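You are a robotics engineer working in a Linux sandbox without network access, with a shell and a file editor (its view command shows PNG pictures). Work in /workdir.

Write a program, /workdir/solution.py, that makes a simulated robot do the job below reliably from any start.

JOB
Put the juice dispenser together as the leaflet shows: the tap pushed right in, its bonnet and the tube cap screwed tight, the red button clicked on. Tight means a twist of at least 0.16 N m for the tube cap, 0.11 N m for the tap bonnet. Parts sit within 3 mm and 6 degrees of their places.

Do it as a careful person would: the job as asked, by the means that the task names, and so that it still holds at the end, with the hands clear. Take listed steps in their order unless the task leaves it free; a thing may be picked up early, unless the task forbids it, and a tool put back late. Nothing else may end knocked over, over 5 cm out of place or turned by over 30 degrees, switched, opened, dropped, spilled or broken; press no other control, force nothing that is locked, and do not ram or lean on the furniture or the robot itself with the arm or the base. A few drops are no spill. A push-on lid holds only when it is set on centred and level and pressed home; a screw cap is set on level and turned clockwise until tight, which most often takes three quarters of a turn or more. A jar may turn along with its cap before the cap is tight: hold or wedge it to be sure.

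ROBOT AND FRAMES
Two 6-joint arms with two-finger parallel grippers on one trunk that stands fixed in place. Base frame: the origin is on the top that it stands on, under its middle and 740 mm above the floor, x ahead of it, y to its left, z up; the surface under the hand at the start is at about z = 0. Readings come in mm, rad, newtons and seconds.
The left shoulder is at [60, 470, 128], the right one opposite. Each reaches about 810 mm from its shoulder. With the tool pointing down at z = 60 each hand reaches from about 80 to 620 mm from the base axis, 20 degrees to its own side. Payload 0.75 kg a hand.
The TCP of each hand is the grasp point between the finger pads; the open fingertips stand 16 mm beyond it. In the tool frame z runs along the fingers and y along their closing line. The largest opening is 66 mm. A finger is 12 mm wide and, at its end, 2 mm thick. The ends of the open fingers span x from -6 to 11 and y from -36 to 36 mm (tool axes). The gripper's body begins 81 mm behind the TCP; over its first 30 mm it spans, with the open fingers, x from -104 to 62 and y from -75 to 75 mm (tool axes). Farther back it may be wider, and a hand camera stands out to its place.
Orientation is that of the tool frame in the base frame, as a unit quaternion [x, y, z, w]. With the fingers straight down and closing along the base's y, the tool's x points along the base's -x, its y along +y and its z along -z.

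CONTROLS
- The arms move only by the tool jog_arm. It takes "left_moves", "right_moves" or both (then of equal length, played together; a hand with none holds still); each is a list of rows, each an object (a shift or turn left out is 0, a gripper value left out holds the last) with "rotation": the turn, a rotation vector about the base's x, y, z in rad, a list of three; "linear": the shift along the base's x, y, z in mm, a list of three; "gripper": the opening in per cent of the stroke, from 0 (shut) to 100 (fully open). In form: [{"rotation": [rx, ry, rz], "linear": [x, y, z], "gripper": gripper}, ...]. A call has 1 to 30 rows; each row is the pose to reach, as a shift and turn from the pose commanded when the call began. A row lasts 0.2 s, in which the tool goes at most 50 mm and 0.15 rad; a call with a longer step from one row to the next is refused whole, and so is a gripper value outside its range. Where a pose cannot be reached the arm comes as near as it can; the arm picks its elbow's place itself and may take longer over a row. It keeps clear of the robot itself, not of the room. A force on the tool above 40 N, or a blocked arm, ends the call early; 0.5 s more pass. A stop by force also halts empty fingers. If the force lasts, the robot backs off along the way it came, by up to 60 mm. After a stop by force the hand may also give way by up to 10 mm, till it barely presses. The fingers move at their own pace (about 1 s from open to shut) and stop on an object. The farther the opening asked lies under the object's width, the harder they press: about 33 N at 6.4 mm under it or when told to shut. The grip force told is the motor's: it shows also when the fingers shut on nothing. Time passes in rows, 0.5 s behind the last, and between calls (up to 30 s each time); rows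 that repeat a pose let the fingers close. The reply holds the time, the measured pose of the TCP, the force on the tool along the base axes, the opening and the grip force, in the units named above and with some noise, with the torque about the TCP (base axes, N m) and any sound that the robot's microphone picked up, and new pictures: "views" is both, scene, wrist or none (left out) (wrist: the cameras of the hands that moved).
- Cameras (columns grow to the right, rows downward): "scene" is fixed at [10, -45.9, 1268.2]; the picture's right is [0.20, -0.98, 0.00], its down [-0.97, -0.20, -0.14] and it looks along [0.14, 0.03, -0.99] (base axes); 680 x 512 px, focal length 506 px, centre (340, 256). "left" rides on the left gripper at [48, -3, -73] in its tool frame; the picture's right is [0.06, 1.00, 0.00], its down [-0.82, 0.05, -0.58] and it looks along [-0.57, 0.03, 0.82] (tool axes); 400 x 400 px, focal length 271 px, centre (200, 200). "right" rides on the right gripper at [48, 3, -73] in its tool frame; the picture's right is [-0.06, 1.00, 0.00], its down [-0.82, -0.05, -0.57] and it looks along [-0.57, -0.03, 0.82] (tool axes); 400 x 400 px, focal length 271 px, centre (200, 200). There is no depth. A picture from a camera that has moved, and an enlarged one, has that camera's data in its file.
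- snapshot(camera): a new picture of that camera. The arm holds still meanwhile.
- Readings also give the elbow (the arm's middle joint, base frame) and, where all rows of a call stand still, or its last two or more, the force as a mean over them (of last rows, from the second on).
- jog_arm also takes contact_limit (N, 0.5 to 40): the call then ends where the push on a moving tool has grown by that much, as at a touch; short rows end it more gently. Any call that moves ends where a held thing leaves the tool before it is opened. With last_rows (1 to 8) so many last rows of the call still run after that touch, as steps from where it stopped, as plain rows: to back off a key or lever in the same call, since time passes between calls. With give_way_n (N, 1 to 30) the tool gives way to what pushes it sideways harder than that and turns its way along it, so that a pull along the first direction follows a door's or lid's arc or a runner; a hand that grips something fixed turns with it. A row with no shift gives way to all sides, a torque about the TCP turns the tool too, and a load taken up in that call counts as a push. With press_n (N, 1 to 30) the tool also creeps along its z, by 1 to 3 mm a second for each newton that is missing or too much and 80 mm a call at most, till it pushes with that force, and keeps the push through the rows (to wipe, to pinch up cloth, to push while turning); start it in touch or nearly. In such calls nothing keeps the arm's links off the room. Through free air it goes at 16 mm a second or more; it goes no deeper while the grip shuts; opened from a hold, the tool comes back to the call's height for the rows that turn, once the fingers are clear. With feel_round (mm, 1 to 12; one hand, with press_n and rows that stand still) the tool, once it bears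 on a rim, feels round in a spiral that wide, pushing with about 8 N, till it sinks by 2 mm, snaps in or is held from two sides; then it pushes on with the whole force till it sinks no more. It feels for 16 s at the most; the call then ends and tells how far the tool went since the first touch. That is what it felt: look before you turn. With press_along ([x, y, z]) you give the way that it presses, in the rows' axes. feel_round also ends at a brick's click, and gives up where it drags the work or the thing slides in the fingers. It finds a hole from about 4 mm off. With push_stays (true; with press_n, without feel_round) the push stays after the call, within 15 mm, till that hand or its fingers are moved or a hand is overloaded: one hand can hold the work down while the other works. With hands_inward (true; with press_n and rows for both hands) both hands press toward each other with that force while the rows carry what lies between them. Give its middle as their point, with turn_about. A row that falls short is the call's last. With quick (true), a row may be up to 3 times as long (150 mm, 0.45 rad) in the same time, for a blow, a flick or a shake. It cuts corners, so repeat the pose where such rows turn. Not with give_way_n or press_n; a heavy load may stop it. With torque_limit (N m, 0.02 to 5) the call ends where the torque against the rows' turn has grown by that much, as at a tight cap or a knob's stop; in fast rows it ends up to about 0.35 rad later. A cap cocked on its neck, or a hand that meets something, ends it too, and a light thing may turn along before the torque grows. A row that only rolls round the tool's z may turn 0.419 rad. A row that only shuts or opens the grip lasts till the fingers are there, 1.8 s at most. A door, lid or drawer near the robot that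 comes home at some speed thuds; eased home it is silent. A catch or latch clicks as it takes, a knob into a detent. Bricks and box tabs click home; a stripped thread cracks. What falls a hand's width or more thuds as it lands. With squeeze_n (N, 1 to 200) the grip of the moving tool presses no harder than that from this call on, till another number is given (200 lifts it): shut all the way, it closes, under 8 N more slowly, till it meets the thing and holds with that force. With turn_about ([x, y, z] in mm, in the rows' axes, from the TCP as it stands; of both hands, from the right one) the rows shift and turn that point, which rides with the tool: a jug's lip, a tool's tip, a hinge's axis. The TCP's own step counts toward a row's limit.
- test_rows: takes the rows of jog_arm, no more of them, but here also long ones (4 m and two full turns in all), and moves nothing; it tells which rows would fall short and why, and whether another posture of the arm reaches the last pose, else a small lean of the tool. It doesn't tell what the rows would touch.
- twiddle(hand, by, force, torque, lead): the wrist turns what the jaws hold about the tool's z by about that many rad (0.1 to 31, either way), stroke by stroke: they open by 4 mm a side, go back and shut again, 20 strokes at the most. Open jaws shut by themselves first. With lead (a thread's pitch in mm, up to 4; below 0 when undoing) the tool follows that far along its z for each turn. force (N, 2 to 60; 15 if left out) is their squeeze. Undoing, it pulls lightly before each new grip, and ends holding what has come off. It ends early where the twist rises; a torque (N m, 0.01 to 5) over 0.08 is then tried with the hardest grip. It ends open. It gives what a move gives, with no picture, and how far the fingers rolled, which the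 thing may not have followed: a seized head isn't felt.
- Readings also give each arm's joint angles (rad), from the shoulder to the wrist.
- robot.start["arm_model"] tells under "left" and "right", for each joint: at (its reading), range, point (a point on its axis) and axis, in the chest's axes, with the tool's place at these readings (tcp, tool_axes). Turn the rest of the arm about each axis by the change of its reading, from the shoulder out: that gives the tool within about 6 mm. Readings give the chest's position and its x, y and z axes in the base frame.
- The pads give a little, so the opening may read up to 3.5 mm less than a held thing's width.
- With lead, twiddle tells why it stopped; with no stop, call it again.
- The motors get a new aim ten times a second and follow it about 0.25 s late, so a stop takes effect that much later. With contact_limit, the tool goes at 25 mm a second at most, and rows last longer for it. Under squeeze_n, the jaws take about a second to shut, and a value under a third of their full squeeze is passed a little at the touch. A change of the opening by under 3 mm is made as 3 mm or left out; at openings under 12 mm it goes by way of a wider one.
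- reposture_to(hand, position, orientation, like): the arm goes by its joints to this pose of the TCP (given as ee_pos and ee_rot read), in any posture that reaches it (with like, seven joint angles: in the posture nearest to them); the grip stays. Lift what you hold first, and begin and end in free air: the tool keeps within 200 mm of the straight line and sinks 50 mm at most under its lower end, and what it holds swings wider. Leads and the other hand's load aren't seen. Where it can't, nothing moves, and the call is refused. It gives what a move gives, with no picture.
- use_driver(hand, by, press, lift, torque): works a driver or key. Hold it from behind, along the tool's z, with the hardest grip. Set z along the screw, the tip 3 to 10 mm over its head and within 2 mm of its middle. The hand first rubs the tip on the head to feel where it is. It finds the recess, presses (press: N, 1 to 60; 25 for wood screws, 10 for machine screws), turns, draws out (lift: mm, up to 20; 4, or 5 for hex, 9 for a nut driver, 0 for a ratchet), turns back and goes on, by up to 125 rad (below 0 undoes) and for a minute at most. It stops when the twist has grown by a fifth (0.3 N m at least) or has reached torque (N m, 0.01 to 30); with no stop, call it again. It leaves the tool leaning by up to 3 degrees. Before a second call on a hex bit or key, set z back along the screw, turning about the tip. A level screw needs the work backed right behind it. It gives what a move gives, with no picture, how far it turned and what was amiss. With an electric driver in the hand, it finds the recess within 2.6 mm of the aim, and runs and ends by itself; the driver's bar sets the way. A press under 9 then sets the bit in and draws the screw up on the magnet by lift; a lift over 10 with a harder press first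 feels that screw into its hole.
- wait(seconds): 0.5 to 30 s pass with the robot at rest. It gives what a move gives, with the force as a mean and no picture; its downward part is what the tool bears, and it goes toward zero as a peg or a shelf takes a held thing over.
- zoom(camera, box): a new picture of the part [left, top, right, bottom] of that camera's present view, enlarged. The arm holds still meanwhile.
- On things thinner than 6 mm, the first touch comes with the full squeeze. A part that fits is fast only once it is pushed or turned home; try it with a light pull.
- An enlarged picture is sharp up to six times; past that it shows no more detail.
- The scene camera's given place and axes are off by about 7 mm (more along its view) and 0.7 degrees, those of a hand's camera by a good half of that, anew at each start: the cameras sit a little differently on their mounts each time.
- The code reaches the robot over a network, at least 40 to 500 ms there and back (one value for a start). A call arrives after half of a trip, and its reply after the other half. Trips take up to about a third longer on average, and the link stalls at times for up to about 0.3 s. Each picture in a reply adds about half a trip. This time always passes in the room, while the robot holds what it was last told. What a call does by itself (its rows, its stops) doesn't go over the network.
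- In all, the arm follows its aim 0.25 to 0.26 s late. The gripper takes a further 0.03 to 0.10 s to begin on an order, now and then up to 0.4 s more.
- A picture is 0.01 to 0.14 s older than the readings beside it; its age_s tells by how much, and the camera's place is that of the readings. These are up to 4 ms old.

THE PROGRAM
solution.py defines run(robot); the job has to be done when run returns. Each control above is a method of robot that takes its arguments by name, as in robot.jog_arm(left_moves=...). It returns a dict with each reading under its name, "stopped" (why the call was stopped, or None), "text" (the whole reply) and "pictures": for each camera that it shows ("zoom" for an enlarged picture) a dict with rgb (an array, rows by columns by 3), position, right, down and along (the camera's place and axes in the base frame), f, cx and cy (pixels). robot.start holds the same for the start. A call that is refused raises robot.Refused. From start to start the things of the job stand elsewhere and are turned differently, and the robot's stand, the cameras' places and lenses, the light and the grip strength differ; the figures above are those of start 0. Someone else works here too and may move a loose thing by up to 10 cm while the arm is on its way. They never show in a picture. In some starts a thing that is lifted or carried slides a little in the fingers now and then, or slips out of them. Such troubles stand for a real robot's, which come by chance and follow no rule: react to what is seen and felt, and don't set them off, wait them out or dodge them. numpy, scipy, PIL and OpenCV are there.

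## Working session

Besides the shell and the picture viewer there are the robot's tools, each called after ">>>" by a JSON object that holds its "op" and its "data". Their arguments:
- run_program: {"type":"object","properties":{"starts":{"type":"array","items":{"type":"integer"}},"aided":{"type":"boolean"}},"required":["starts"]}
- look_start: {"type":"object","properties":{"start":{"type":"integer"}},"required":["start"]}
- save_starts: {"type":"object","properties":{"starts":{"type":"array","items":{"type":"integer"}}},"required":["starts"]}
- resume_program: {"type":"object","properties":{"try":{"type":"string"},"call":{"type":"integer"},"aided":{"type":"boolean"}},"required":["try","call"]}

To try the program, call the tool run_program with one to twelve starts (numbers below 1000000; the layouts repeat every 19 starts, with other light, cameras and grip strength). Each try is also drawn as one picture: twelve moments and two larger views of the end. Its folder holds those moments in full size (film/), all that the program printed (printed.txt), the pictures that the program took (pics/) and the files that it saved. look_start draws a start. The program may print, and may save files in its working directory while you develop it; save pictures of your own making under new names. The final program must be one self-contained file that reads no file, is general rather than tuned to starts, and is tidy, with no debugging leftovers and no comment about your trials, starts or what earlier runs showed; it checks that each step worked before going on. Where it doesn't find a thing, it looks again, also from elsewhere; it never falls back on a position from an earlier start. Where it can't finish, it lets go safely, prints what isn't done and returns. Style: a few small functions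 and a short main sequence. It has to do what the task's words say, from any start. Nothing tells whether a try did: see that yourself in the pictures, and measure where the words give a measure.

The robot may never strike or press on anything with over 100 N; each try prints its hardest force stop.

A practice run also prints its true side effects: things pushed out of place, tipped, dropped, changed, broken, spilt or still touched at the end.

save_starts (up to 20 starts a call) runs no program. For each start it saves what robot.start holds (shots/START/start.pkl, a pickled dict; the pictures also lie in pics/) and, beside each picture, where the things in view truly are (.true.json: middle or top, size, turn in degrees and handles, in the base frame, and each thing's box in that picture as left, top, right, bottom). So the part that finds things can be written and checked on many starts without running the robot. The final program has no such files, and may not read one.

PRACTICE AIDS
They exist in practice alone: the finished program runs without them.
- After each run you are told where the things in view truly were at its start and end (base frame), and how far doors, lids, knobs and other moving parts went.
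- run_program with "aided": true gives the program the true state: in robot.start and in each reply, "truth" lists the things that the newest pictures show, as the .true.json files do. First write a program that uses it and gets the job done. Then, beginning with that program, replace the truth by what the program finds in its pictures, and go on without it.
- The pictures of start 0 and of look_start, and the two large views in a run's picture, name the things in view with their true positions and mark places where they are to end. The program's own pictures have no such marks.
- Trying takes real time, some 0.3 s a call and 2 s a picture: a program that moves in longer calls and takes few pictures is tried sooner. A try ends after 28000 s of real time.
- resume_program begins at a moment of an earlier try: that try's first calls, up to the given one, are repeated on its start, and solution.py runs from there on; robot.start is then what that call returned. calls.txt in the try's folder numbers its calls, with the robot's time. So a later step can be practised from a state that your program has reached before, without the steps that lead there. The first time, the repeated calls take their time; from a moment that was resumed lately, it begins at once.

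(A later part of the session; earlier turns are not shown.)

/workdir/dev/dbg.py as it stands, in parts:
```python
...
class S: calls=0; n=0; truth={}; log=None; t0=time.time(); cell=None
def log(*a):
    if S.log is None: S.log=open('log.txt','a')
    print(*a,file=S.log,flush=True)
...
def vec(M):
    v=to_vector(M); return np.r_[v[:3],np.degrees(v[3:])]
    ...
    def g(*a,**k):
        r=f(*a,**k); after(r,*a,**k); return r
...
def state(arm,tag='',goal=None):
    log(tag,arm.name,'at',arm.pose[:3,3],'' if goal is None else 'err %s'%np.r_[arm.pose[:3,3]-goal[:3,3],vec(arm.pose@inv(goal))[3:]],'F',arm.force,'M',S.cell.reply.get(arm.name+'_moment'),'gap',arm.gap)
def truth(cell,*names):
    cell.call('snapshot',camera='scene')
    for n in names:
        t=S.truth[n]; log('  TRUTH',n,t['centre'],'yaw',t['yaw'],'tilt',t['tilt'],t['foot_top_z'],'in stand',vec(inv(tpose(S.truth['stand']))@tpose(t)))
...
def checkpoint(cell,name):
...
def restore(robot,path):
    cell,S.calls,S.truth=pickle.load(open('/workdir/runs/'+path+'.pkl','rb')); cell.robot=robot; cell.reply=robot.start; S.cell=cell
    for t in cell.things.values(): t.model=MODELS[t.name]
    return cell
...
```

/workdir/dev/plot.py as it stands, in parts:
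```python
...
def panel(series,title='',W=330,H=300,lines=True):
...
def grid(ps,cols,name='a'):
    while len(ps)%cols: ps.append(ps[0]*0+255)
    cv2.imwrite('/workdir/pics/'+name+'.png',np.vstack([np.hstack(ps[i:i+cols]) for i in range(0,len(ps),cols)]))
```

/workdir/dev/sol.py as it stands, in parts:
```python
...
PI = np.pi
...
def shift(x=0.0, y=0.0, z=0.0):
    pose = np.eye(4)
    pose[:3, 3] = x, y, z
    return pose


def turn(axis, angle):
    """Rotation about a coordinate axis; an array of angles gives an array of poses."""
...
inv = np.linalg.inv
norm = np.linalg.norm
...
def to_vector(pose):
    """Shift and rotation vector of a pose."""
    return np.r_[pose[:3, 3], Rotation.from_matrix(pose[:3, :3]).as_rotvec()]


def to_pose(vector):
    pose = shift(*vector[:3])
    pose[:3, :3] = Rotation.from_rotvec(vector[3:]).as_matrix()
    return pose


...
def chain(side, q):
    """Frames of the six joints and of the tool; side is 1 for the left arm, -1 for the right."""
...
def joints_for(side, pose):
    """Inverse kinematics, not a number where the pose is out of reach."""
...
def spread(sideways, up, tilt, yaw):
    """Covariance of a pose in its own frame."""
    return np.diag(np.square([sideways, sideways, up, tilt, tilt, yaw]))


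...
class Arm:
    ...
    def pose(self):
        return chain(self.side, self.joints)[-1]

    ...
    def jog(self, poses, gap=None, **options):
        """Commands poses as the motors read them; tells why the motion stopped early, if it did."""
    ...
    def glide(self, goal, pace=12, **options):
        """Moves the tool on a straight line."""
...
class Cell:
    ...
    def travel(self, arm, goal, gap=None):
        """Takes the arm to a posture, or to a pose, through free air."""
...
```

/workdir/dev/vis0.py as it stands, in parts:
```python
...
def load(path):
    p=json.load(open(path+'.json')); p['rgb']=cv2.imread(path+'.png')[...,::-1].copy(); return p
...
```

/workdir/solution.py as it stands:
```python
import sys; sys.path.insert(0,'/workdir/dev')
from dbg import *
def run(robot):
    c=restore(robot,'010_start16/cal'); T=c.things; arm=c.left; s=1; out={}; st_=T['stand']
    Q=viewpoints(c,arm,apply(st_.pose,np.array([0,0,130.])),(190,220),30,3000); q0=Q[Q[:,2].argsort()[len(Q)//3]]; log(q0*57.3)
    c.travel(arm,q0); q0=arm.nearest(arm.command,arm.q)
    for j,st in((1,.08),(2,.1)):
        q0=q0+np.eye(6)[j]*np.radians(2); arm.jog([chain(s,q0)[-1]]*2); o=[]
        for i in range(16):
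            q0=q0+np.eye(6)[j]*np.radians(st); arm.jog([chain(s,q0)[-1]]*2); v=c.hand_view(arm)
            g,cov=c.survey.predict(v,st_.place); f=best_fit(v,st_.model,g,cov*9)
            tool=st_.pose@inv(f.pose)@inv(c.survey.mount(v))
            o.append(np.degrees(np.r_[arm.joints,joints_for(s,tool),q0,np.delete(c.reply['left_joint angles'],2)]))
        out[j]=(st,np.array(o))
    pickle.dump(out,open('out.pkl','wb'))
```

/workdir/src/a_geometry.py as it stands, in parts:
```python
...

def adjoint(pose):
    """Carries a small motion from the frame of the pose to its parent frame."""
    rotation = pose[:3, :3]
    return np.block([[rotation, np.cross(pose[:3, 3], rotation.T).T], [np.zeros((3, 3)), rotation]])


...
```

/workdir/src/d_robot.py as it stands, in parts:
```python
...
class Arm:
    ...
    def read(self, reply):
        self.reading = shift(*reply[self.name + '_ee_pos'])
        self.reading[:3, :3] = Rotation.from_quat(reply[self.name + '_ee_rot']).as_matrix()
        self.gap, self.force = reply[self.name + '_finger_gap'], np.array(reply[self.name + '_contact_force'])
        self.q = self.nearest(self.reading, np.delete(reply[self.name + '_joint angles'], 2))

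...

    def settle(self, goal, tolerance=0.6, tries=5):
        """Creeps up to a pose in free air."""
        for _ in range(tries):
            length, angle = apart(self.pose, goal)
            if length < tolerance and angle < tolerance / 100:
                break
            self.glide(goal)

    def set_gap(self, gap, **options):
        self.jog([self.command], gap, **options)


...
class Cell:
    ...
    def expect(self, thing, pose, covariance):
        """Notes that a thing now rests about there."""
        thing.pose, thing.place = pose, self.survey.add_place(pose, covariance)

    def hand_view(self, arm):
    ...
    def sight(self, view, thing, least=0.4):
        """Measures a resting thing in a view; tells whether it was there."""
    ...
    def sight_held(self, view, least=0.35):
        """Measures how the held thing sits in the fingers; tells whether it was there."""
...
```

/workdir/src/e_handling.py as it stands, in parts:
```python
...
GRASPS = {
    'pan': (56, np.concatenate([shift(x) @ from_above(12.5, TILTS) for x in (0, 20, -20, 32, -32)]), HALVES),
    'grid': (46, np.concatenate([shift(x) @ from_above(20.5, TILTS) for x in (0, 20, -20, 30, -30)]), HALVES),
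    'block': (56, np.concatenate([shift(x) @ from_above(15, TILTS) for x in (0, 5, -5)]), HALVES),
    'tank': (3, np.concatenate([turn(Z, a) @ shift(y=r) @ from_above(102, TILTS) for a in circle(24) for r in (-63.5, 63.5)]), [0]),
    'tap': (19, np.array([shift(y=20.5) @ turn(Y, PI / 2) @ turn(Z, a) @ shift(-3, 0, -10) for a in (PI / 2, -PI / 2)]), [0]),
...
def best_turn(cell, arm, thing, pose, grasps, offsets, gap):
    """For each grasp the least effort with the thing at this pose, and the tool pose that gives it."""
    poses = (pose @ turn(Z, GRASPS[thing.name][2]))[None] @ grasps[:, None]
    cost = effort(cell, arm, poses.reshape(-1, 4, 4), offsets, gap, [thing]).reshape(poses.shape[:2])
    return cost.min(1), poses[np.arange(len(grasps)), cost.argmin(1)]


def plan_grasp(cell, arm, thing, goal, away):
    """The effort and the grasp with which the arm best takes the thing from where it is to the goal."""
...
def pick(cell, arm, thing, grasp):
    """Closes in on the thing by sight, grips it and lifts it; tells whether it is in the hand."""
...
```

```bash
cd /workdir; cat src/e_handling.py dev/dbg.py dev/build.py dev/fits.py
```

```text
# ---------------------------------------------------------------- looking with a hand

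HAND_CAMERA = np.array([48, 0, -73.0])
FREE_SIGHT = np.array([-np.sin(0.36), 0, np.cos(0.36)])


def viewpoints(cell, arm, point, distances, room, count=400):
    """Free postures in which the hand's camera sees the point ahead of the fingers."""
    rnd = cell.random
    poses = turn(Z, rnd.uniform(-PI, PI, count)) @ turn(Y, rnd.uniform(0, 0.8, count)) @ turn(Z, rnd.uniform(-PI, PI, count))
    poses = poses @ turn(Y, PI)
    poses[:, :3, 3] = point - np.einsum('nij,nj->ni', poses[:, :3, :3],
                                        HAND_CAMERA + rnd.uniform(*distances, (count, 1)) * FREE_SIGHT)
    q = joints_for(arm.side, poses[(poses[:, 2, :3] @ FREE_SIGHT) < -0.7])
    q = q[(slack(q) > 0.05) & (np.abs(q[:, 3]) < 1.3)]
    return q[cell.clearance(arm, q, FULL_GAP) > room] if len(q) else q


def sight_all(cell, view, first):
    """Measures one thing, and then the others that show well."""
    if not cell.sight(view, first):
        return False
    into = inv(cell.survey.camera(view)[0])
    for thing in cell.known(but=[first]):
        if thing.name in ('stand', 'block', 'grid', 'holder', 'cap', 'tank') and thing.place is not None:
            if view.shows(apply(into @ thing.pose, surface_points(thing.name))).mean() > 0.7:
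                cell.sight(view, thing, 0.5)
    return True


def calibrate(cell, arm):
    """Looks at the stand from very different postures."""
    stand = cell.things['stand']
    choices = viewpoints(cell, arm, apply(stand.pose, np.array([0, -20, 100])), (260, 380), 39, 1500)
    weights, chosen = np.array([2, 2, 2, 1.5, 1.5, 0.8]), [choices[norm(choices - arm.joints, axis=1).argmin()]]
    for _ in range(5):
        chosen.append(choices[norm((choices[:, None] - chosen) * weights, axis=2).min(1).argmax()])
    seen = 0
    while chosen:
        cell.travel(arm, chosen.pop(int(norm(np.array(chosen) - arm.joints, axis=1).argmin())), FULL_GAP)
        seen += sight_all(cell, cell.hand_view(arm), stand)
    if seen < 3:
        raise Trouble(f'the {arm.name} hand does not see the stand')


# ---------------------------------------------------------------- grasps

def from_above(z, tilts, x=2.0):
    """Tool poses that close along y on a point at this height, leaning by the given angles."""
    return np.array([shift(z=z) @ turn(Y, PI + tilt) @ shift(-x, 0, -10) for tilt in tilts])


TILTS = np.radians([0, 8, -8, 16, -16, 24, -24, 32, -32, 40, -40])
HALVES, ROUND = circle(2), circle(36)
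# For each part: its width in the fingers, its grasps, and the turns that leave it the same.
GRASPS = {
    'pan': (56, np.concatenate([shift(x) @ from_above(12.5, TILTS) for x in (0, 20, -20, 32, -32)]), HALVES),
    'grid': (46, np.concatenate([shift(x) @ from_above(20.5, TILTS) for x in (0, 20, -20, 30, -30)]), HALVES),
    'block': (56, np.concatenate([shift(x) @ from_above(15, TILTS) for x in (0, 5, -5)]), HALVES),
    'tank': (3, np.concatenate([turn(Z, a) @ shift(y=r) @ from_above(102, TILTS) for a in circle(24) for r in (-63.5, 63.5)]), [0]),
    'tap': (19, np.array([shift(y=20.5) @ turn(Y, PI / 2) @ turn(Z, a) @ shift(-3, 0, -10) for a in (PI / 2, -PI / 2)]), [0]),
    'plunger': (7, from_above(43, TILTS), ROUND),
    'bonnet': (32.6, from_above(9, TILTS, 0), ROUND),
    'button': (22, from_above(9, TILTS), ROUND),
    'tube': (40, from_above(104, TILTS), ROUND),
    'cap': (48.6, from_above(9, TILTS, 0), ROUND),
    'lid': (25.4, from_above(39.5, TILTS), ROUND),
}


def opening(thing):
    return min(FULL_GAP, GRASPS[thing.name][0] + 22)


def effort(cell, arm, poses, offsets, gap, but):
    """How awkward it is to be at each pose and at these offsets from it; infinite where it cannot be."""
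    ways = np.stack([poses] + [offset @ poses for offset in offsets], 1)
    q = joints_for(arm.side, ways)
    free = slack(q).min(1)
    free[np.abs(q[:, 1:] - q[:, :1]).max((1, 2)) > 1] = -1
    cost, ok = np.full(len(poses), np.inf), free > 0
    if ok.any():
        room = cell.clearance(arm, q[ok], gap, but).min(1)
        cost[ok] = (np.where(room > 0, 0.08 * np.maximum(15 - room, 0), np.inf)
                    + 4 * np.maximum(0.35 - free[ok], 0) + 0.1 * np.abs(q[ok, 0, 5]))
    return cost


def best_turn(cell, arm, thing, pose, grasps, offsets, gap):
    """For each grasp the least effort with the thing at this pose, and the tool pose that gives it."""
    poses = (pose @ turn(Z, GRASPS[thing.name][2]))[None] @ grasps[:, None]
    cost = effort(cell, arm, poses.reshape(-1, 4, 4), offsets, gap, [thing]).reshape(poses.shape[:2])
    return cost.min(1), poses[np.arange(len(grasps)), cost.argmin(1)]


def plan_grasp(cell, arm, thing, goal, away):
    """The effort and the grasp with which the arm best takes the thing from where it is to the goal."""
    width, grasps, _ = GRASPS[thing.name]
    fetch, poses = best_turn(cell, arm, thing, thing.pose, grasps, [shift(z=30), shift(z=60)], opening(thing))
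    bring, _ = best_turn(cell, arm, thing, goal, grasps, [shift(*away / 2), shift(*away)], width + 4)
    lean, slant = (np.arccos((-poses[:, Z, :3] @ way).clip(-1, 1)) for way in ((0, 0, 1), FREE_SIGHT))
    cost = fetch + bring + 2 * lean + slant + 0.01 * np.abs(grasps[:, X, 3])
    return cost.min(), inv(thing.pose) @ poses[cost.argmin()]


def pick(cell, arm, thing, grasp):
    """Closes in on the thing by sight, grips it and lifts it; tells whether it is in the hand."""
    cell.travel(arm, shift(z=60) @ thing.pose @ grasp, opening(thing))
    for height in 25, 0:
        if not cell.sight(cell.hand_view(arm), thing):
            return False
        arm.glide(shift(z=height + 5) @ thing.pose @ grasp)
        arm.settle(shift(z=height) @ thing.pose @ grasp, 1.5 if height else 0.8)
    before = arm.pose
    arm.set_gap(0)
    arm.held, arm.grip, thing.place = thing, inv(before) @ thing.pose, None
    arm.glide(shift(z=40) @ arm.pose)
    return cell.sight_held(cell.hand_view(arm))
import sys,pickle,time,os; sys.path.insert(0,'/workdir/dev')
import numpy as np, cv2, sol
from sol import *
np.set_printoptions(precision=1,suppress=True,linewidth=200)
NAMES={'dispenser stand':'stand','drip pan':'pan','drip grid':'grid','cooling block':'block','juice tank':'tank','tap body':'tap','valve plunger':'plunger','ice tube':'tube','tank lid':'lid','tap bonnet':'bonnet','tap button':'button','tube cap':'cap','tap holder':'holder','leaflet':'leaflet'}
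class S: calls=0; n=0; truth={}; log=None; t0=time.time(); cell=None
def log(*a):
    if S.log is None: S.log=open('log.txt','a')
    print(*a,file=S.log,flush=True)
def tpose(t):
    n=NAMES[t['name']]; M=shift(*t['centre'])@turn(Z,np.radians(t['yaw']))
    if n=='tap': return M@(turn(Z,-PI/2)@turn(Y,PI/2) if t['tilt']>45 else np.eye(4))@shift(0,-22,4.3)
    M[2,3]=t['foot_top_z'][0] if t['tilt']<1 else t['centre'][2]-t['size'][2]/2
    return M@shift(y={'stand':44.3,'tank':11.3}.get(n,0))
def note(reply):
    for t in reply.get('truth') or []:
        if t['name'] in NAMES: S.truth[NAMES[t['name']]]=t
def vec(M):
    v=to_vector(M); return np.r_[v[:3],np.degrees(v[3:])]
def overlay(view,model,pose,text='',scale=1.5):
    im=cv2.resize(((view.rgb/255.)**.7*255).astype(np.uint8),None,fx=scale,fy=scale,interpolation=cv2.INTER_CUBIC)
    own,pts,uv,n=view.project(model,pose,5)
    for u,v in (uv[view.shows(pts)]+.5)*scale-.5: cv2.circle(im,(int(round(u*8)),int(round(v*8))),7,(0,255,0),-1,cv2.LINE_AA,3)
    cv2.putText(im,text,(3,16),0,.55,(255,0,255),1,cv2.LINE_AA); return im
def dump(im,name=''):
    os.makedirs('fit',exist_ok=True); cv2.imwrite('fit/%03d_%s.jpg'%(S.n,name),im[...,::-1],[1,88]); S.n+=1
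def wrap(cls,name,after):
    f=getattr(cls,name)
    def g(*a,**k):
        r=f(*a,**k); after(r,*a,**k); return r
    setattr(cls,name,g)
def on_call(r,cell,control,**k):
    S.calls+=1; note(r); S.cell=cell
    if r.get('stopped') or control not in('jog_arm','snapshot','zoom') or set(k)&{'press_n','give_way_n'} or 'ound' in r['text']:
        log('  #%d t=%.0f'%(S.calls,r.get('time_s',0)),control,{a:b for a,b in k.items() if 'moves' not in a},'STOP:',r.get('stopped'),'|',' / '.join(l for l in r['text'].split('\n') if not l.startswith(('left_','right_','chest','time_s','truth','pictures')))[:400])
wrap(Cell,'call',on_call)
def on_match(fit,cell,view,thing,guess,cov):
    W=cell.survey.camera(view)[0]@fit.pose; e=''
    if thing.name in S.truth and view.arm: e='vs truth %s'%vec(inv(tpose(S.truth[thing.name]))@W)
    log('  fit %d %s %s score %.2f n %d surprise %.1f moved'%(S.n,view.arm.name if view.arm else 'scene',thing.name,fit.score,fit.count,getattr(fit,'surprise',-1)),vec(inv(guess)@fit.pose),e)
    dump(overlay(view,thing.model,fit.pose,'%d %s %.2f'%(S.n,thing.name,fit.score),1.5 if view.arm else 1),thing.name)
wrap(Cell,'match',on_match)
def state(arm,tag='',goal=None):
    log(tag,arm.name,'at',arm.pose[:3,3],'' if goal is None else 'err %s'%np.r_[arm.pose[:3,3]-goal[:3,3],vec(arm.pose@inv(goal))[3:]],'F',arm.force,'M',S.cell.reply.get(arm.name+'_moment'),'gap',arm.gap)
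def truth(cell,*names):
    cell.call('snapshot',camera='scene')
    for n in names:
        t=S.truth[n]; log('  TRUTH',n,t['centre'],'yaw',t['yaw'],'tilt',t['tilt'],t['foot_top_z'],'in stand',vec(inv(tpose(S.truth['stand']))@tpose(t)))
def shot(cell,cam,point=None,size=120,tag='shot'):
    p=cell.call('snapshot',camera=cam)['pictures'][cam] if cam!='scene' or point is None else cell.robot.start['pictures'].get('scene') or cell.scene0
    if point is not None:
        v=View(p); X_=apply(inv(v.mount),np.array(point,float)); u=v.pixels(X_); W,H=v.size; hh=min(H/2,max(H/12,size/2*v.f/X_[2])); hw=hh*W/H
        u=np.clip(u,(hw,hh),(W-hw,H-hh)); p=cell.call('zoom',camera=cam,box=[int(x) for x in(u[0]-hw,u[1]-hh,u[0]+hw,u[1]+hh)])['pictures']['zoom']
    im=((p['rgb']/255.)**.7*255).astype(np.uint8); im=cv2.resize(im,None,fx=1.5,fy=1.5,interpolation=cv2.INTER_CUBIC) if cam!='scene' else im
    cv2.putText(im,'%d %s'%(S.n,tag),(3,16),0,.55,(255,0,255),1,cv2.LINE_AA); dump(im,tag)
def checkpoint(cell,name):
    robot,cell.robot=cell.robot,None
    sv=cell.survey; keep=[]
    for v,_,_ in sv.sightings: keep.append((v,dict(v.__dict__))); 
    for v,_ in keep: v.rgb=v.image=v.maps=v.mask=None; v.blockers=[]
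    reply,cell.reply=cell.reply,None
    pickle.dump((cell,S.calls,S.truth),open(name+'.pkl','wb')); cell.robot=robot; cell.reply=reply
    for v,d in keep[::-1]: v.__dict__.update(d)
    log('CHECKPOINT',name,'call',S.calls); print('checkpoint',name,S.calls)
def restore(robot,path):
    cell,S.calls,S.truth=pickle.load(open('/workdir/runs/'+path+'.pkl','rb')); cell.robot=robot; cell.reply=robot.start; S.cell=cell
    for t in cell.things.values(): t.model=MODELS[t.name]
    return cell
def from_truth(cell,start):
    import json
    cell.scene0=cell.robot.start['pictures']['scene']
    for s in('scene','left','right'):
        for t in json.load(open(f'/workdir/shots/{start%19}/pics/000_{s}.true.json'))['things']:
            if t['name'] in NAMES: S.truth[NAMES[t['name']]]=t
    note(cell.robot.start); rng=np.random.default_rng(1)
    for n,t in S.truth.items():
        M=shift(*rng.normal(0,3,2))@tpose(t); c=adjoint(inv(M)@shift(*M[:3,3]))
        cell.expect(cell.things[n],M,c@spread(8,0.3,0.003,0.06)@c.T)
import glob
open('/workdir/dev/sol.py','w').write(''.join(open(f).read() for f in sorted(glob.glob('/workdir/src/*.py'))))
import sys,glob,cv2,numpy as np
run,idx=sys.argv[1],eval(sys.argv[2]); cols=int(sys.argv[3]) if len(sys.argv)>3 else 3; size=int(sys.argv[4]) if len(sys.argv)>4 else 500
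run=sorted(glob.glob('/workdir/runs/*'+run+'*'))[-1]
ims=[]
for i in idx:
    f=glob.glob(run+'/fit/%03d_*'%i)
    if not f: continue
    im=cv2.imread(f[0]); h,w=im.shape[:2]; im=im[:,(w-h)//2:(w+h)//2] if w>h and len(sys.argv)<6 else im
    im=cv2.resize(im,(size*im.shape[1]//im.shape[0],size),interpolation=cv2.INTER_AREA); cv2.putText(im,f[0].split('/')[-1][:-4],(3,size-6),0,.5,(0,255,255),1,cv2.LINE_AA); ims.append(im)
w=max(i.shape[1] for i in ims); ims=[np.pad(i,((0,0),(0,w-i.shape[1]),(0,0))) for i in ims]; cols=min(cols,len(ims))
while len(ims)%cols: ims.append(ims[0]*0)
cv2.imwrite('/workdir/pics/a.png',np.vstack([np.hstack(ims[i:i+cols]) for i in range(0,len(ims),cols)]))
```

View /workdir/start0/pics/000_scene.png

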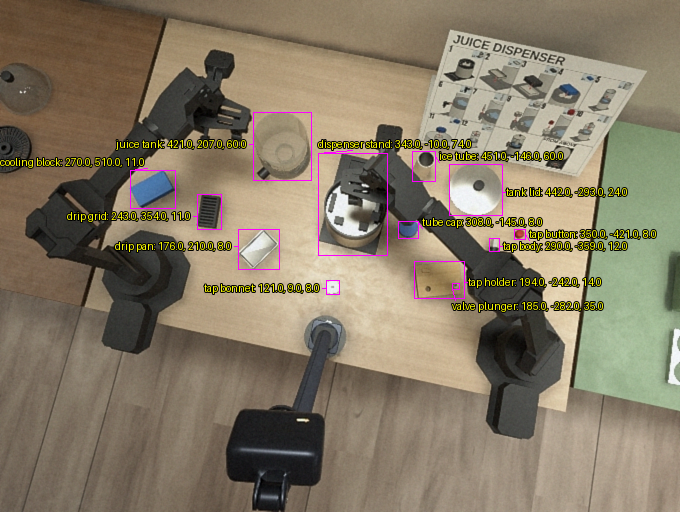

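```bash
cd /workdir; sed -i "s/,np.delete(c.reply\['left_joint angles'\],2)\]/]/" solution.py; (cd dev; python3 build.py); ls pics | head -50; ls runs/011_start16; cat runs/011_start16/solution.py 2>/dev/null | head -60; cat dev/plot.py
```

```text
a.png
b.png
c.png
lay0.png
lay12.png
lay18.png
lay6.png
calls.txt
film
film.png
fit
log.txt
pan.pkl
pics
printed.txt
solution.py
import sys; sys.path.insert(0,'/workdir/dev')
from dbg import *
def put(c,arm,thing,goal_of,target,away,gap):
    cost,poses=best_turn(c,arm,thing,goal_of(),inv(arm.grip)[None],[shift(*away/2),shift(*away)],arm.gap+4)
    spin=inv(goal_of())@poses[0]@arm.grip; log('put cost',cost)
    tool=lambda f: shift(*away*f)@goal_of()@spin@inv(arm.grip)
    c.travel(arm,tool(1))
    for f in (.4,.15):
        v=c.hand_view(arm); c.sight_held(v); c.sight(v,target)
        arm.glide(tool(f+.1)); arm.settle(tool(f)); state(arm,'hover',tool(f))
    v=c.hand_view(arm); c.sight_held(v); c.sight(v,target)
    arm.settle(tool(.1)); state(arm,'hover',tool(.1))
    arm.glide(tool(0),pace=3); state(arm,'down',tool(0))
    arm.glide(shift(z=-3)@tool(0),pace=3,free=False); state(arm,'down-3',tool(0))
    v=c.hand_view(arm); c.sight_held(v); c.sight(v,target); log('in place',vec(inv(goal_of()@spin)@thing.pose))
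    arm.set_gap(gap); arm.held=None; state(arm,'open',tool(0))
    c.expect(thing,goal_of()@spin,spread(2,1,.02,.02))
    arm.glide(shift(*away*1.3)@arm.pose)
    v=c.hand_view(arm); c.sight(v,target); c.sight(v,thing);  log('in place',vec(inv(goal_of()@spin)@thing.pose))
    truth(c,thing.name)
def run(robot):
    c=restore(robot,'010_start16/cal'); T=c.things
    arm=c.left
    for n,rel,h in(('pan',shift(0,-121,7),40),('grid',shift(0,-121,10),45),('block',shift(0,0,112),65)):
        goal=lambda: T['stand'].pose@rel; away=np.array([0,0,h*1.])
        t=time.time(); cost,g=plan_grasp(c,arm,T[n],goal(),away); log(n,cost,vec(g),time.time()-t)
        log(pick(c,arm,T[n],g)); state(arm,'picked'); log('grip',vec(arm.grip@g))
        put(c,arm,T[n],goal,T['stand'],away,GRASPS[n][0]+7)
        checkpoint(c,n)
import numpy as np, cv2
COL=[(0,0,220),(0,160,0),(220,0,0),(0,160,200),(200,0,200),(160,160,0),(0,0,0)]
def panel(series,title='',W=330,H=300,lines=True):
    im=np.full((H,W,3),255,np.uint8); X=np.concatenate([s[0] for s in series]); Y=np.concatenate([s[1] for s in series])
    x0,x1,y0,y1=X.min(),X.max()+1e-9,Y.min(),Y.max()+1e-9
    f=lambda x,y:(int(35+(x-x0)/(x1-x0)*(W-45)),int(H-20-(y-y0)/(y1-y0)*(H-40)))
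    if y0<0<y1: cv2.line(im,f(x0,0),f(x1,0),(200,200,200))
    if x0<0<x1: cv2.line(im,f(0,y0),f(0,y1),(200,200,200))
    for (x,y),c in zip(series,COL*5):
        P=[f(a,b) for a,b in zip(x,y)]
        for p in P: cv2.circle(im,p,2,c,-1)
        if lines:
            for p,q in zip(P,P[1:]): cv2.line(im,p,q,c)
    for t,p in(('%.2f'%y1,(0,24)),('%.2f'%y0,(0,H-20)),('%.2f'%x0,(30,H-4)),('%.2f'%x1,(W-45,H-4)),(title,(60,12))): cv2.putText(im,t,p,0,.4,(0,0,0))
    return im
def grid(ps,cols,name='a'):
    while len(ps)%cols: ps.append(ps[0]*0+255)
    cv2.imwrite('/workdir/pics/'+name+'.png',np.vstack([np.hstack(ps[i:i+cols]) for i in range(0,len(ps),cols)]))
```

>>> {"op": "resume_program", "data": {"try": "runs/010_start16", "call": 29, "aided": true}}

```text
start 16: the program ran to its end; ended at 157 s after 67 calls; force stops 0; side effects: none; picture: runs/015_start16/film.png
truly, at the start (base frame, mm): dispenser stand middle [215.0, -18.0, 74.0], turned -103.0 degrees; drip pan middle [481.0, 12.0, 8.0], turned -77.0 degrees; drip grid middle [195.0, 154.0, 11.0], turned 150.0 degrees; cooling block middle [174.0, 347.0, 11.0], turned -171.0 degrees; juice tank middle [375.0, 314.0, 60.0], turned -27.0 degrees; tap body middle [367.0, -488.0, 12.0], turned 29.0 degrees; valve plunger middle [135.0, -342.0, 35.0], turned -112.0 degrees; ice tube middle [467.0, -103.0, 60.0], turned -118.0 degrees; tank lid middle [360.0, -320.0, 24.0], turned -101.0 degrees; tap bonnet middle [168.0, -184.0, 8.0], turned 80.0 degrees; tap button middle [185.0, -425.0, 8.0], turned -87.0 degrees; tube cap middle [336.0, -194.0, 8.0], turned -1.0 degrees; tap holder middle [167.0, -317.0, 14.0], turned -112.0 degrees; leaflet middle [565.0, -388.0, 133.0],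 turned -90.0 degrees
truly, at the end (base frame, mm): dispenser stand middle [215.0, -18.0, 74.0], turned -103.0 degrees; drip pan middle [481.0, 12.0, 8.0], turned -77.0 degrees; drip grid middle [195.0, 154.0, 11.0], turned 150.0 degrees; cooling block middle [174.0, 347.0, 11.0], turned -171.0 degrees; juice tank middle [375.0, 314.0, 60.0], turned -27.0 degrees; tap body middle [367.0, -488.0, 12.0], turned 29.0 degrees; valve plunger middle [135.0, -342.0, 35.0], turned -112.0 degrees; ice tube middle [467.0, -103.0, 60.0], turned -118.0 degrees; tank lid middle [360.0, -320.0, 24.0], turned -101.0 degrees; tap bonnet middle [168.0, -184.0, 8.0], turned 80.0 degrees; tap button middle [185.0, -425.0, 8.0], turned -87.0 degrees; tube cap middle [336.0, -194.0, 8.0], turned -1.0 degrees; tap holder middle [167.0, -317.0, 14.0], turned -112.0 degrees; leaflet middle [565.0, -388.0, 133.0], turned -90.0 degrees
```

```bash
cd /workdir; cat > /tmp/p.py <<'E'
import sys; sys.path.insert(0,'/workdir/dev')
import pickle,numpy as np
from plot import *
out=pickle.load(open('/workdir/runs/015_start16/out.pkl','rb'))
ps=[]
for j,(st,o) in out.items():
    o=o-o.mean(0); n=np.arange(len(o))
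    for k in (0,1,2,4):
        ps.append(panel([(n,o[:,k]),(n,o[:,6+k]),(n,o[:,12+k])],'move j%d, j%d red=read green=cam blue=cmd'%(j+1,k+1),W=360))
grid(ps,4)
E
python3 /tmp/p.py
```

```text
(no output)
```

View /workdir/pics/a.png

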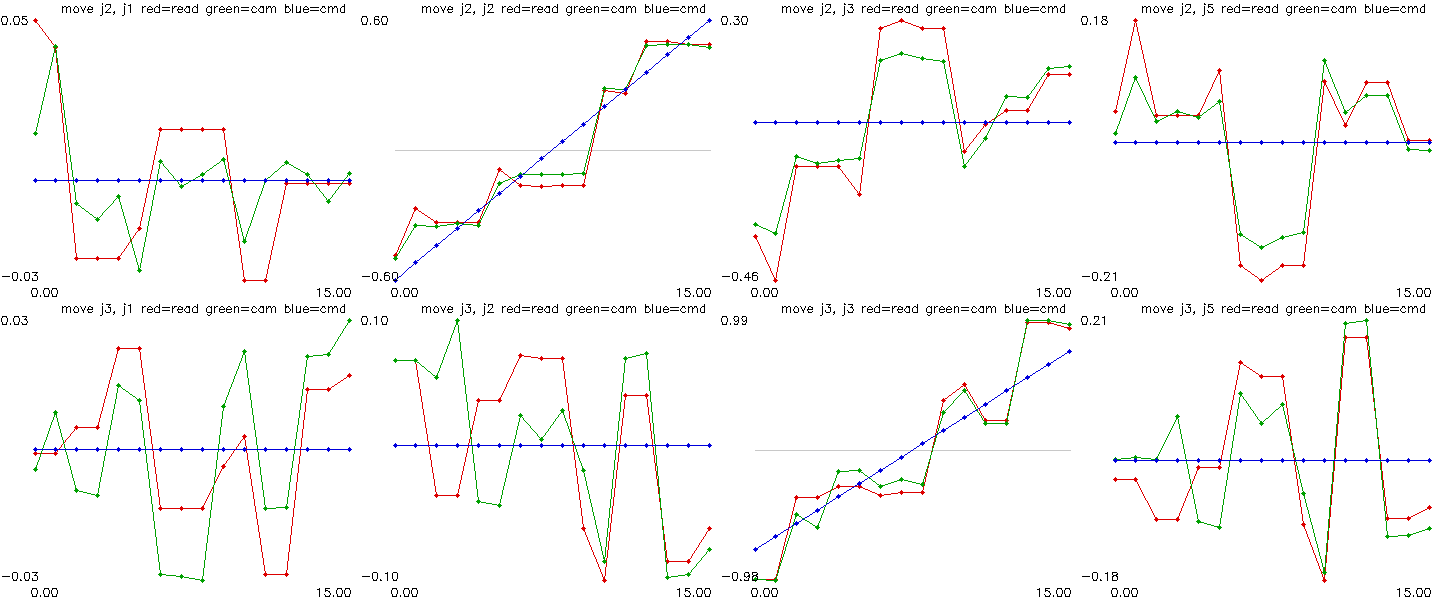

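```bash
cd /workdir; cat > solution.py <<'E'
import sys; sys.path.insert(0,'/workdir/dev')
from dbg import *
def err(arm,goal): return np.r_[goal[:3,3]-arm.pose[:3,3],to_vector(goal@inv(arm.pose))[3:]]
def bump(M,e):
    N=to_pose(np.r_[0,0,0,e[3:]])@M; N[:3,3]=M[:3,3]+e[:3]; return N
def run(robot):
    c=restore(robot,'010_start16/cal'); T=c.things; arm=c.left; rng=np.random.default_rng(0); out={}
    for k,(x,y,z,yaw) in enumerate([(250,120,230,0.5),(330,200,200,-0.7),(200,250,90,0),(260,60,260,1.2)]):
        base=shift(x,y,z)@turn(Z,yaw)@turn(Y,PI); c.travel(arm,shift(z=30)@base)
        for mode in 'ABCD':
            goal=shift(*rng.normal(0,4,3))@base
            arm.glide(shift(z=25)@goal); arm.glide(goal); E=[err(arm,goal)]
            for i in range(6):
                e=err(arm,goal); cmd=bump(arm.command,e*(0.6 if mode=='D' else 1))
                if mode=='A': arm.jog([cmd])
                if mode in'BD': arm.jog([shift(z=12)@cmd]*2+[cmd])
                if mode=='C':
                    q=joints_for(1,cmd); up=joints_for(1,shift(z=12)@cmd)-q; d=np.sign(up)*np.maximum(np.abs(up),np.radians([.6,1.5,1.5,.8,.8,.8]))
                    arm.jog([chain(1,q+d)[-1]]*2+[cmd])
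                E.append(err(arm,goal))
            E=np.array(E); log(k,mode,'xy',norm(E[:,:2],axis=1),'z',E[:,2],'ang',norm(E[:,3:],axis=1)*57.3)
E
```

```text
(no output)
```

>>> {"op": "resume_program", "data": {"try": "runs/010_start16", "call": 29, "aided": true}}

```text
start 16: the program ran to its end; ended at 283 s after 132 calls; force stops 0; side effects: none; picture: runs/016_start16/film.png
truly, at the start (base frame, mm): dispenser stand middle [215.0, -18.0, 74.0], turned -103.0 degrees; drip pan middle [481.0, 12.0, 8.0], turned -77.0 degrees; drip grid middle [195.0, 154.0, 11.0], turned 150.0 degrees; cooling block middle [174.0, 347.0, 11.0], turned -171.0 degrees; juice tank middle [375.0, 314.0, 60.0], turned -27.0 degrees; tap body middle [367.0, -488.0, 12.0], turned 29.0 degrees; valve plunger middle [135.0, -342.0, 35.0], turned -112.0 degrees; ice tube middle [467.0, -103.0, 60.0], turned -118.0 degrees; tank lid middle [360.0, -320.0, 24.0], turned -101.0 degrees; tap bonnet middle [168.0, -184.0, 8.0], turned 80.0 degrees; tap button middle [185.0, -425.0, 8.0], turned -87.0 degrees; tube cap middle [336.0, -194.0, 8.0], turned -1.0 degrees; tap holder middle [167.0, -317.0, 14.0], turned -112.0 degrees; leaflet middle [565.0, -388.0, 133.0], turned -90.0 degrees
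truly, at the end (base frame, mm): dispenser stand middle [215.0, -18.0, 74.0], turned -103.0 degrees; drip pan middle [481.0, 12.0, 8.0], turned -77.0 degrees; drip grid middle [195.0, 154.0, 11.0], turned 150.0 degrees; cooling block middle [174.0, 347.0, 11.0], turned -171.0 degrees; juice tank middle [375.0, 314.0, 60.0], turned -27.0 degrees; tap body middle [367.0, -488.0, 12.0], turned 29.0 degrees; valve plunger middle [135.0, -342.0, 35.0], turned -112.0 degrees; ice tube middle [467.0, -103.0, 60.0], turned -118.0 degrees; tank lid middle [360.0, -320.0, 24.0], turned -101.0 degrees; tap bonnet middle [168.0, -184.0, 8.0], turned 80.0 degrees; tap button middle [185.0, -425.0, 8.0], turned -87.0 degrees; tube cap middle [336.0, -194.0, 8.0], turned -1.0 degrees; tap holder middle [167.0, -317.0, 14.0], turned -112.0 degrees; leaflet middle [565.0, -388.0, 133.0], turned -90.0 degrees
```

```bash
cd /workdir; cat $(ls -d runs/* | tail -1)/log.txt
```

```text
0 A xy [3.8 3.7 0.7 0.8 0.5 1.4 1. ] z [ 2.   2.  -4.7 -1.9  0.1  0.1  0.1] ang [0.4 0.2 1.  0.5 0.5 0.2 0.4]
0 B xy [2.5 2.  0.5 0.7 0.6 0.5 1.4] z [ 0.1 -2.4 -7.3  1.3  1.9  0.1 -0.1] ang [0.2 0.3 0.8 0.3 0.3 0.3 0.3]
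0 C xy [2.4 0.5 1.  1.1 1.2 0.3 0.4] z [ 2.2  0.9 -1.4  0.3 -0.  -0.2  0.3] ang [0.4 0.4 0.3 0.4 0.2 0.4 0.3]
0 D xy [1.8 1.  0.6 1.3 0.5 1.  1.1] z [-2.1 -3.5 -1.8 -0.9 -1.9 -1.2 -2.1] ang [0.2 0.3 0.5 0.3 0.5 0.3 0.3]
1 A xy [0.9 0.6 0.5 1.3 0.5 0.1 0.7] z [ 1.5  3.1  3.3  3.4  1.7  0.4 -0.1] ang [0.3 0.5 0.4 0.7 0.3 0.1 0.1]
1 B xy [2.4 0.7 0.7 1.2 0.9 0.6 1.4] z [ 0.6  0.5  0.2  1.9  0.6  2.2 -0.2] ang [0.3 0.4 0.4 0.1 0.1 0.5 0.2]
1 C xy [2.4 1.4 1.1 0.8 0.7 1.1 0.9] z [ 0.1 -8.1  0.6 -1.5  0.7 -1.6  1.2] ang [0.3 1.1 0.1 0.3 0.3 0.2 0.4]
1 D xy [1.  0.8 0.8 0.9 0.9 0.8 0.3] z [ 0.6 -1.5 -1.8 -0.5  0.5 -2.1 -2.6] ang [0.3 0.1 0.3 0.3 0.2 0.5 0.4]
2 A xy [0.4 0.3 0.7 0.9 0.7 0.7 1.2] z [-0.  -0.   0.3  0.3  0.3  0.3  0.6] ang [0.2 0.1 0.1 0.1 0.1 0.1 0.5]
2 B xy [4.  1.2 0.6 1.2 1.3 0.6 1.1] z [ 3.1  0.2 -0.5 -0.4  0.2  0.7 -0.7] ang [0.8 0.3 0.3 0.1 0.2 0.3 0.3]
2 C xy [4.6 1.1 0.4 1.1 0.4 0.5 0.5] z [ 3.2  0.6  0.2  1.4 -1.7 -0.4  0.4] ang [0.8 0.3 0.4 0.3 0.3 0.2 0.4]
2 D xy [4.7 2.1 1.1 0.8 0.8 0.3 0.4] z [ 1.9  1.4  0.7 -0.8  0.2  0.7  1.6] ang [0.7 0.2 0.3 0.4 0.3 0.3 0.4]
3 A xy [1.7 0.7 1.  1.2 1.6 1.2 1.2] z [ 0.5  0.1  0.   0.3 -1.2 -1.2 -1.2] ang [0.4 0.5 0.5 0.4 0.3 0.1 0.1]
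3 B xy [3.2 1.4 2.2 0.2 0.3 0.4 0.5] z [ 3.6 -4.4  4.8 -0.9 -4.   4.   1.5] ang [0.4 0.3 0.3 0.2 0.4 0.2 0.3]
3 C xy [1.8 0.2 0.3 1.8 0.8 1.  1.5] z [ 6.2 -0.6  0.7 -2.6 -0.8  3.   0.1] ang [0.7 0.6 0.4 0.5 0.4 0.5 0.4]
3 D xy [0.8 1.1 0.9 0.5 1.7 1.4 1.3] z [ 2.8 -0.4  0.9 -0.3 -3.2 -1.  -1.3] ang [0.8 0.2 0.2 0.3 0.3 0.3 0.3]
```

```bash
cd /workdir; ls runs/010_start16/fit | tr '\n' ' '; ls runs/010_start16/pics | head -40 | tr '\n' ' '; python3 - <<'E'
import cv2,glob,numpy as np
fs=sorted(glob.glob('/workdir/runs/010_start16/pics/*.png'))
ims=[cv2.imread(f) for f in fs]; ims=[((i/255.)**.65*255).astype(np.uint8) for i in ims if i.shape[1]==400][-12:]
cv2.imwrite('/workdir/pics/a.png',np.vstack([np.hstack(ims[i:i+4]) for i in (0,4,8)]))
E
```

```text
000_stand.jpg 001_stand.jpg 002_stand.jpg 003_cap.jpg 004_stand.jpg 005_cap.jpg 006_stand.jpg 007_stand.jpg 008_cap.jpg 009_stand.jpg 010_grid.jpg 011_stand.jpg 012_grid.jpg 013_stand.jpg 014_stand.jpg 015_cap.jpg 016_stand.jpg 017_grid.jpg 018_stand.jpg 000_left.json 000_left.png 000_right.json 000_right.png 000_scene.json 000_scene.png 002_left.json 002_left.png 005_left.json 005_left.png 008_left.json 008_left.png 011_left.json 011_left.png 013_left.json 013_left.png 018_left.json 018_left.png 022_right.json 022_right.png 025_right.json 025_right.png 027_right.json 027_right.png 033_right.json 033_right.png 036_right.json 036_right.png 038_right.json 038_right.png 
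```

View /workdir/pics/a.png

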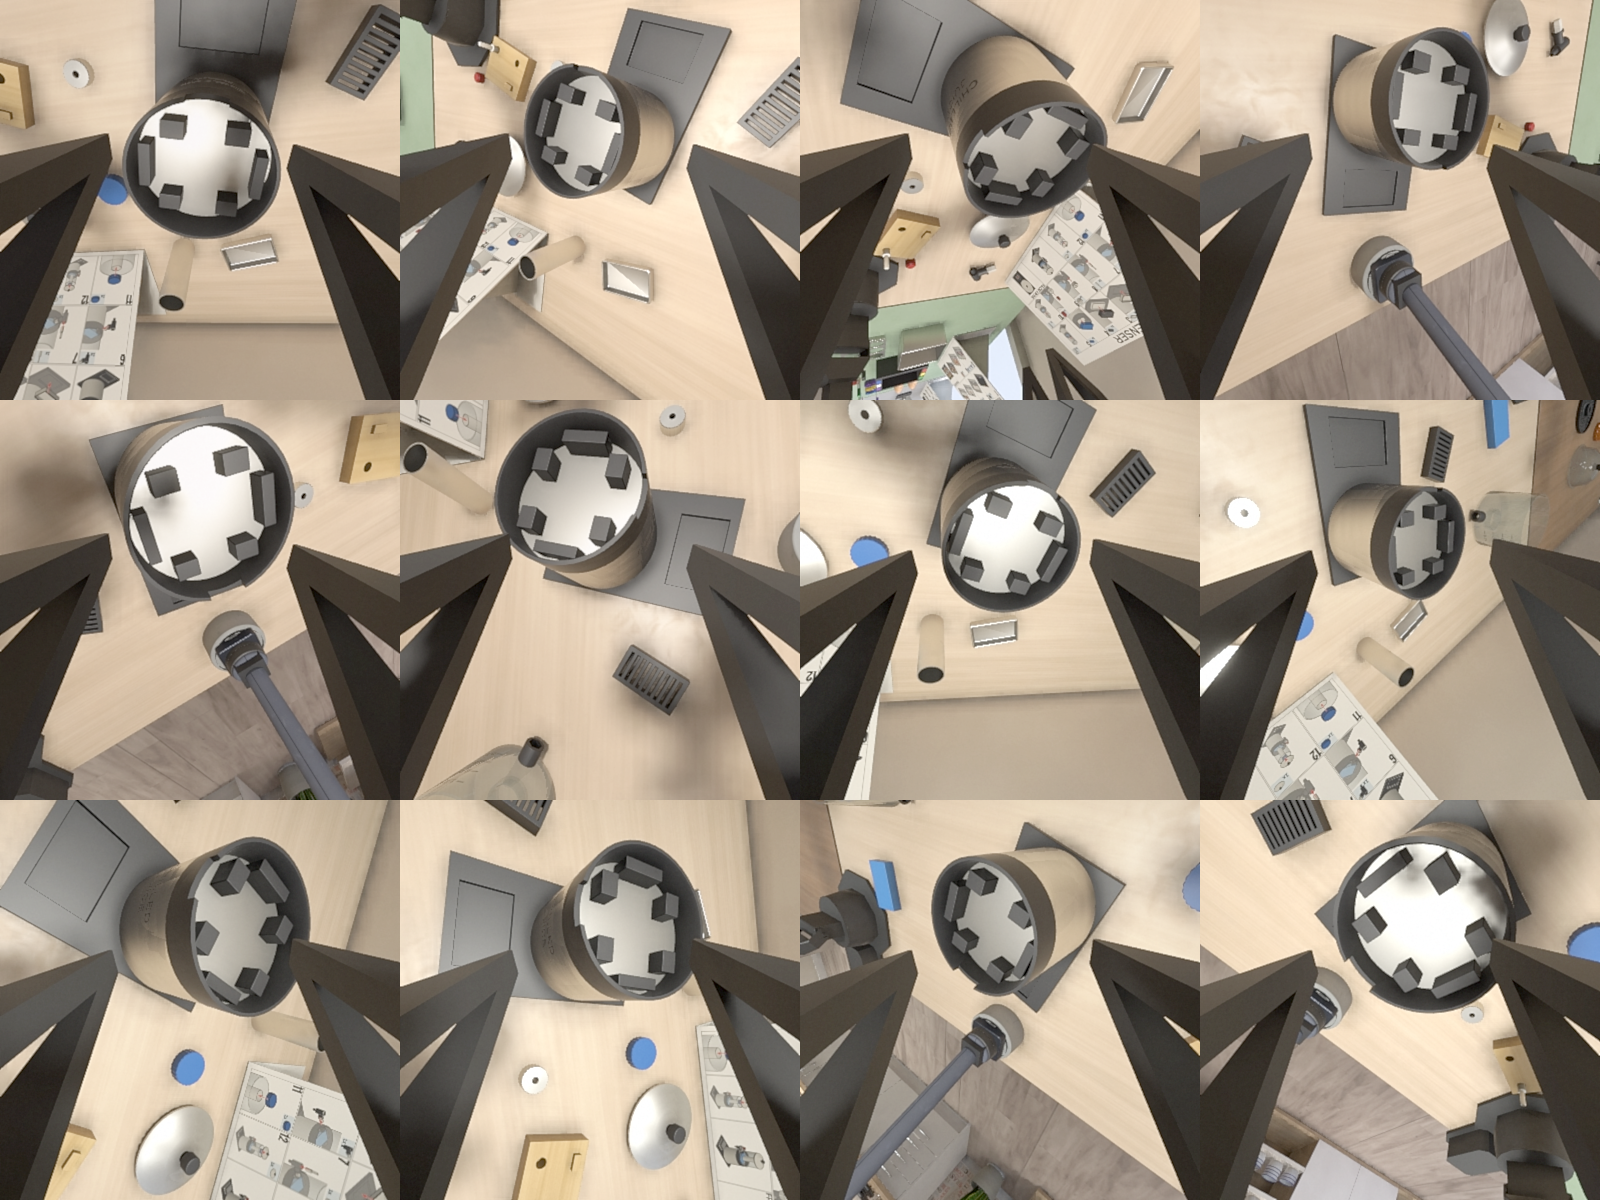

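```bash
cd /workdir; python3 - <<'E'
s=open('src/d_robot.py').read()
a=s.index("    def settle("); b=s.index("    def set_gap")
s=s[:a]+'''    def settle(self, goal, tolerance=(0.6, 0.6, 1.5)):
        """Creeps up to a pose in free air, till it is within the tolerances along the base's axes."""
        for attempt in range(12):
            error = np.r_[goal[:3, 3] - self.pose[:3, 3], to_vector(goal @ inv(self.pose))[3:]]
            if (np.abs(error) < np.r_[tolerance, [0.012] * 3] * (1 + attempt / 10)).all():
                break
            self.jog([nudged(self.command, 0.65 * error)])

'''+s[b:]
open('src/d_robot.py','w').write(s)
s=open('src/a_geometry.py').read()
s=s.replace('''def adjoint(''','''def nudged(pose, motion):
    """The pose shifted along the base's axes and turned about them at its own origin."""
    return shift(*pose[:3, 3]) @ to_pose(motion) @ shift(*-pose[:3, 3]) @ pose


def adjoint(''')
open('src/a_geometry.py','w').write(s)
s=open('src/e_handling.py').read()
s=s.replace("arm.settle(shift(z=height) @ thing.pose @ grasp, 1.5 if height else 0.8)","arm.settle(shift(z=height) @ thing.pose @ grasp, (1.5, 1.5, 3) if height else (0.8, 0.8, 1.0))")
open('src/e_handling.py','w').write(s)
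E
(cd dev; python3 build.py)
cat > dev/ex.py <<'E'
from dbg import *
def hover(c,arm,thing,goal,target,away,steps,spin=None):
    tool=lambda d: shift(*away*d)@goal()@inv(arm.grip)
    c.travel(arm,tool(steps[0]))
    for d in steps[1:]:
        v=c.hand_view(arm); c.sight_held(v); c.sight(v,target)
        if d!=steps[-1] or 1: arm.glide(tool(d+3),pace=8)
        arm.settle(tool(d),(.6,.6,1.5) if d==steps[-1] else (1.2,1.2,3)); state(arm,'hover',tool(d))
    return tool
def seen(c,arm,thing,goal,target):
    v=c.hand_view(arm); c.sight(v,target)
    c.sight_held(v) if arm.held else c.sight(v,thing)
    log('in place',vec(inv(goal())@thing.pose))
def release(c,arm,thing,gap,back):
    arm.set_gap(gap); arm.held=None; state(arm,'open')
    c.expect(thing,thing.pose,spread(2,1,.02,.02)); arm.glide(shift(*back)@arm.pose)
def fetch(c,arm,thing,goal0,away):
    t=time.time(); cost,g=plan_grasp(c,arm,thing,goal0(),away); log(thing.name,'cost',cost,vec(g),time.time()-t)
    cost,poses=best_turn(c,arm,thing,goal0(),g[None],[shift(*away/2),shift(*away)],GRASPS[thing.name][0]+4)
    spin=inv(goal0())@poses[0]@inv(g)
    log(pick(c,arm,thing,g)); state(arm,'picked'); log('grip',vec(arm.grip@g))
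    return lambda: goal0()@spin
UP=np.array([0,0,1.])
E
cat > solution.py <<'E'
import sys; sys.path.insert(0,'/workdir/dev')
from ex import *
def run(robot):
    c=restore(robot,'011_start16/pan'); T=c.things; arm=c.left; st=T['stand']
    for n,rel,mouth in(('grid',shift(0,-120.2,9),13),('block',shift(0,0,112),23),('tank',shift(0,0,135),12)):
        goal=fetch(c,arm,T[n],lambda: st.pose@rel,UP*(mouth+30))
        tool=hover(c,arm,T[n],goal,st,UP,(mouth+30,mouth+12,mouth+3))
        arm.glide(tool(0),pace=3,free=False); state(arm,'down',tool(0))
        arm.jog([arm.command]*3,press_n=4,press_along=[0,0,-1]); state(arm,'pressed',tool(0))
        seen(c,arm,T[n],goal,st)
        release(c,arm,T[n],GRASPS[n][0]+7,UP*50); seen(c,arm,T[n],goal,st); truth(c,n)
        checkpoint(c,n)
E
```

```text
(no output)
```

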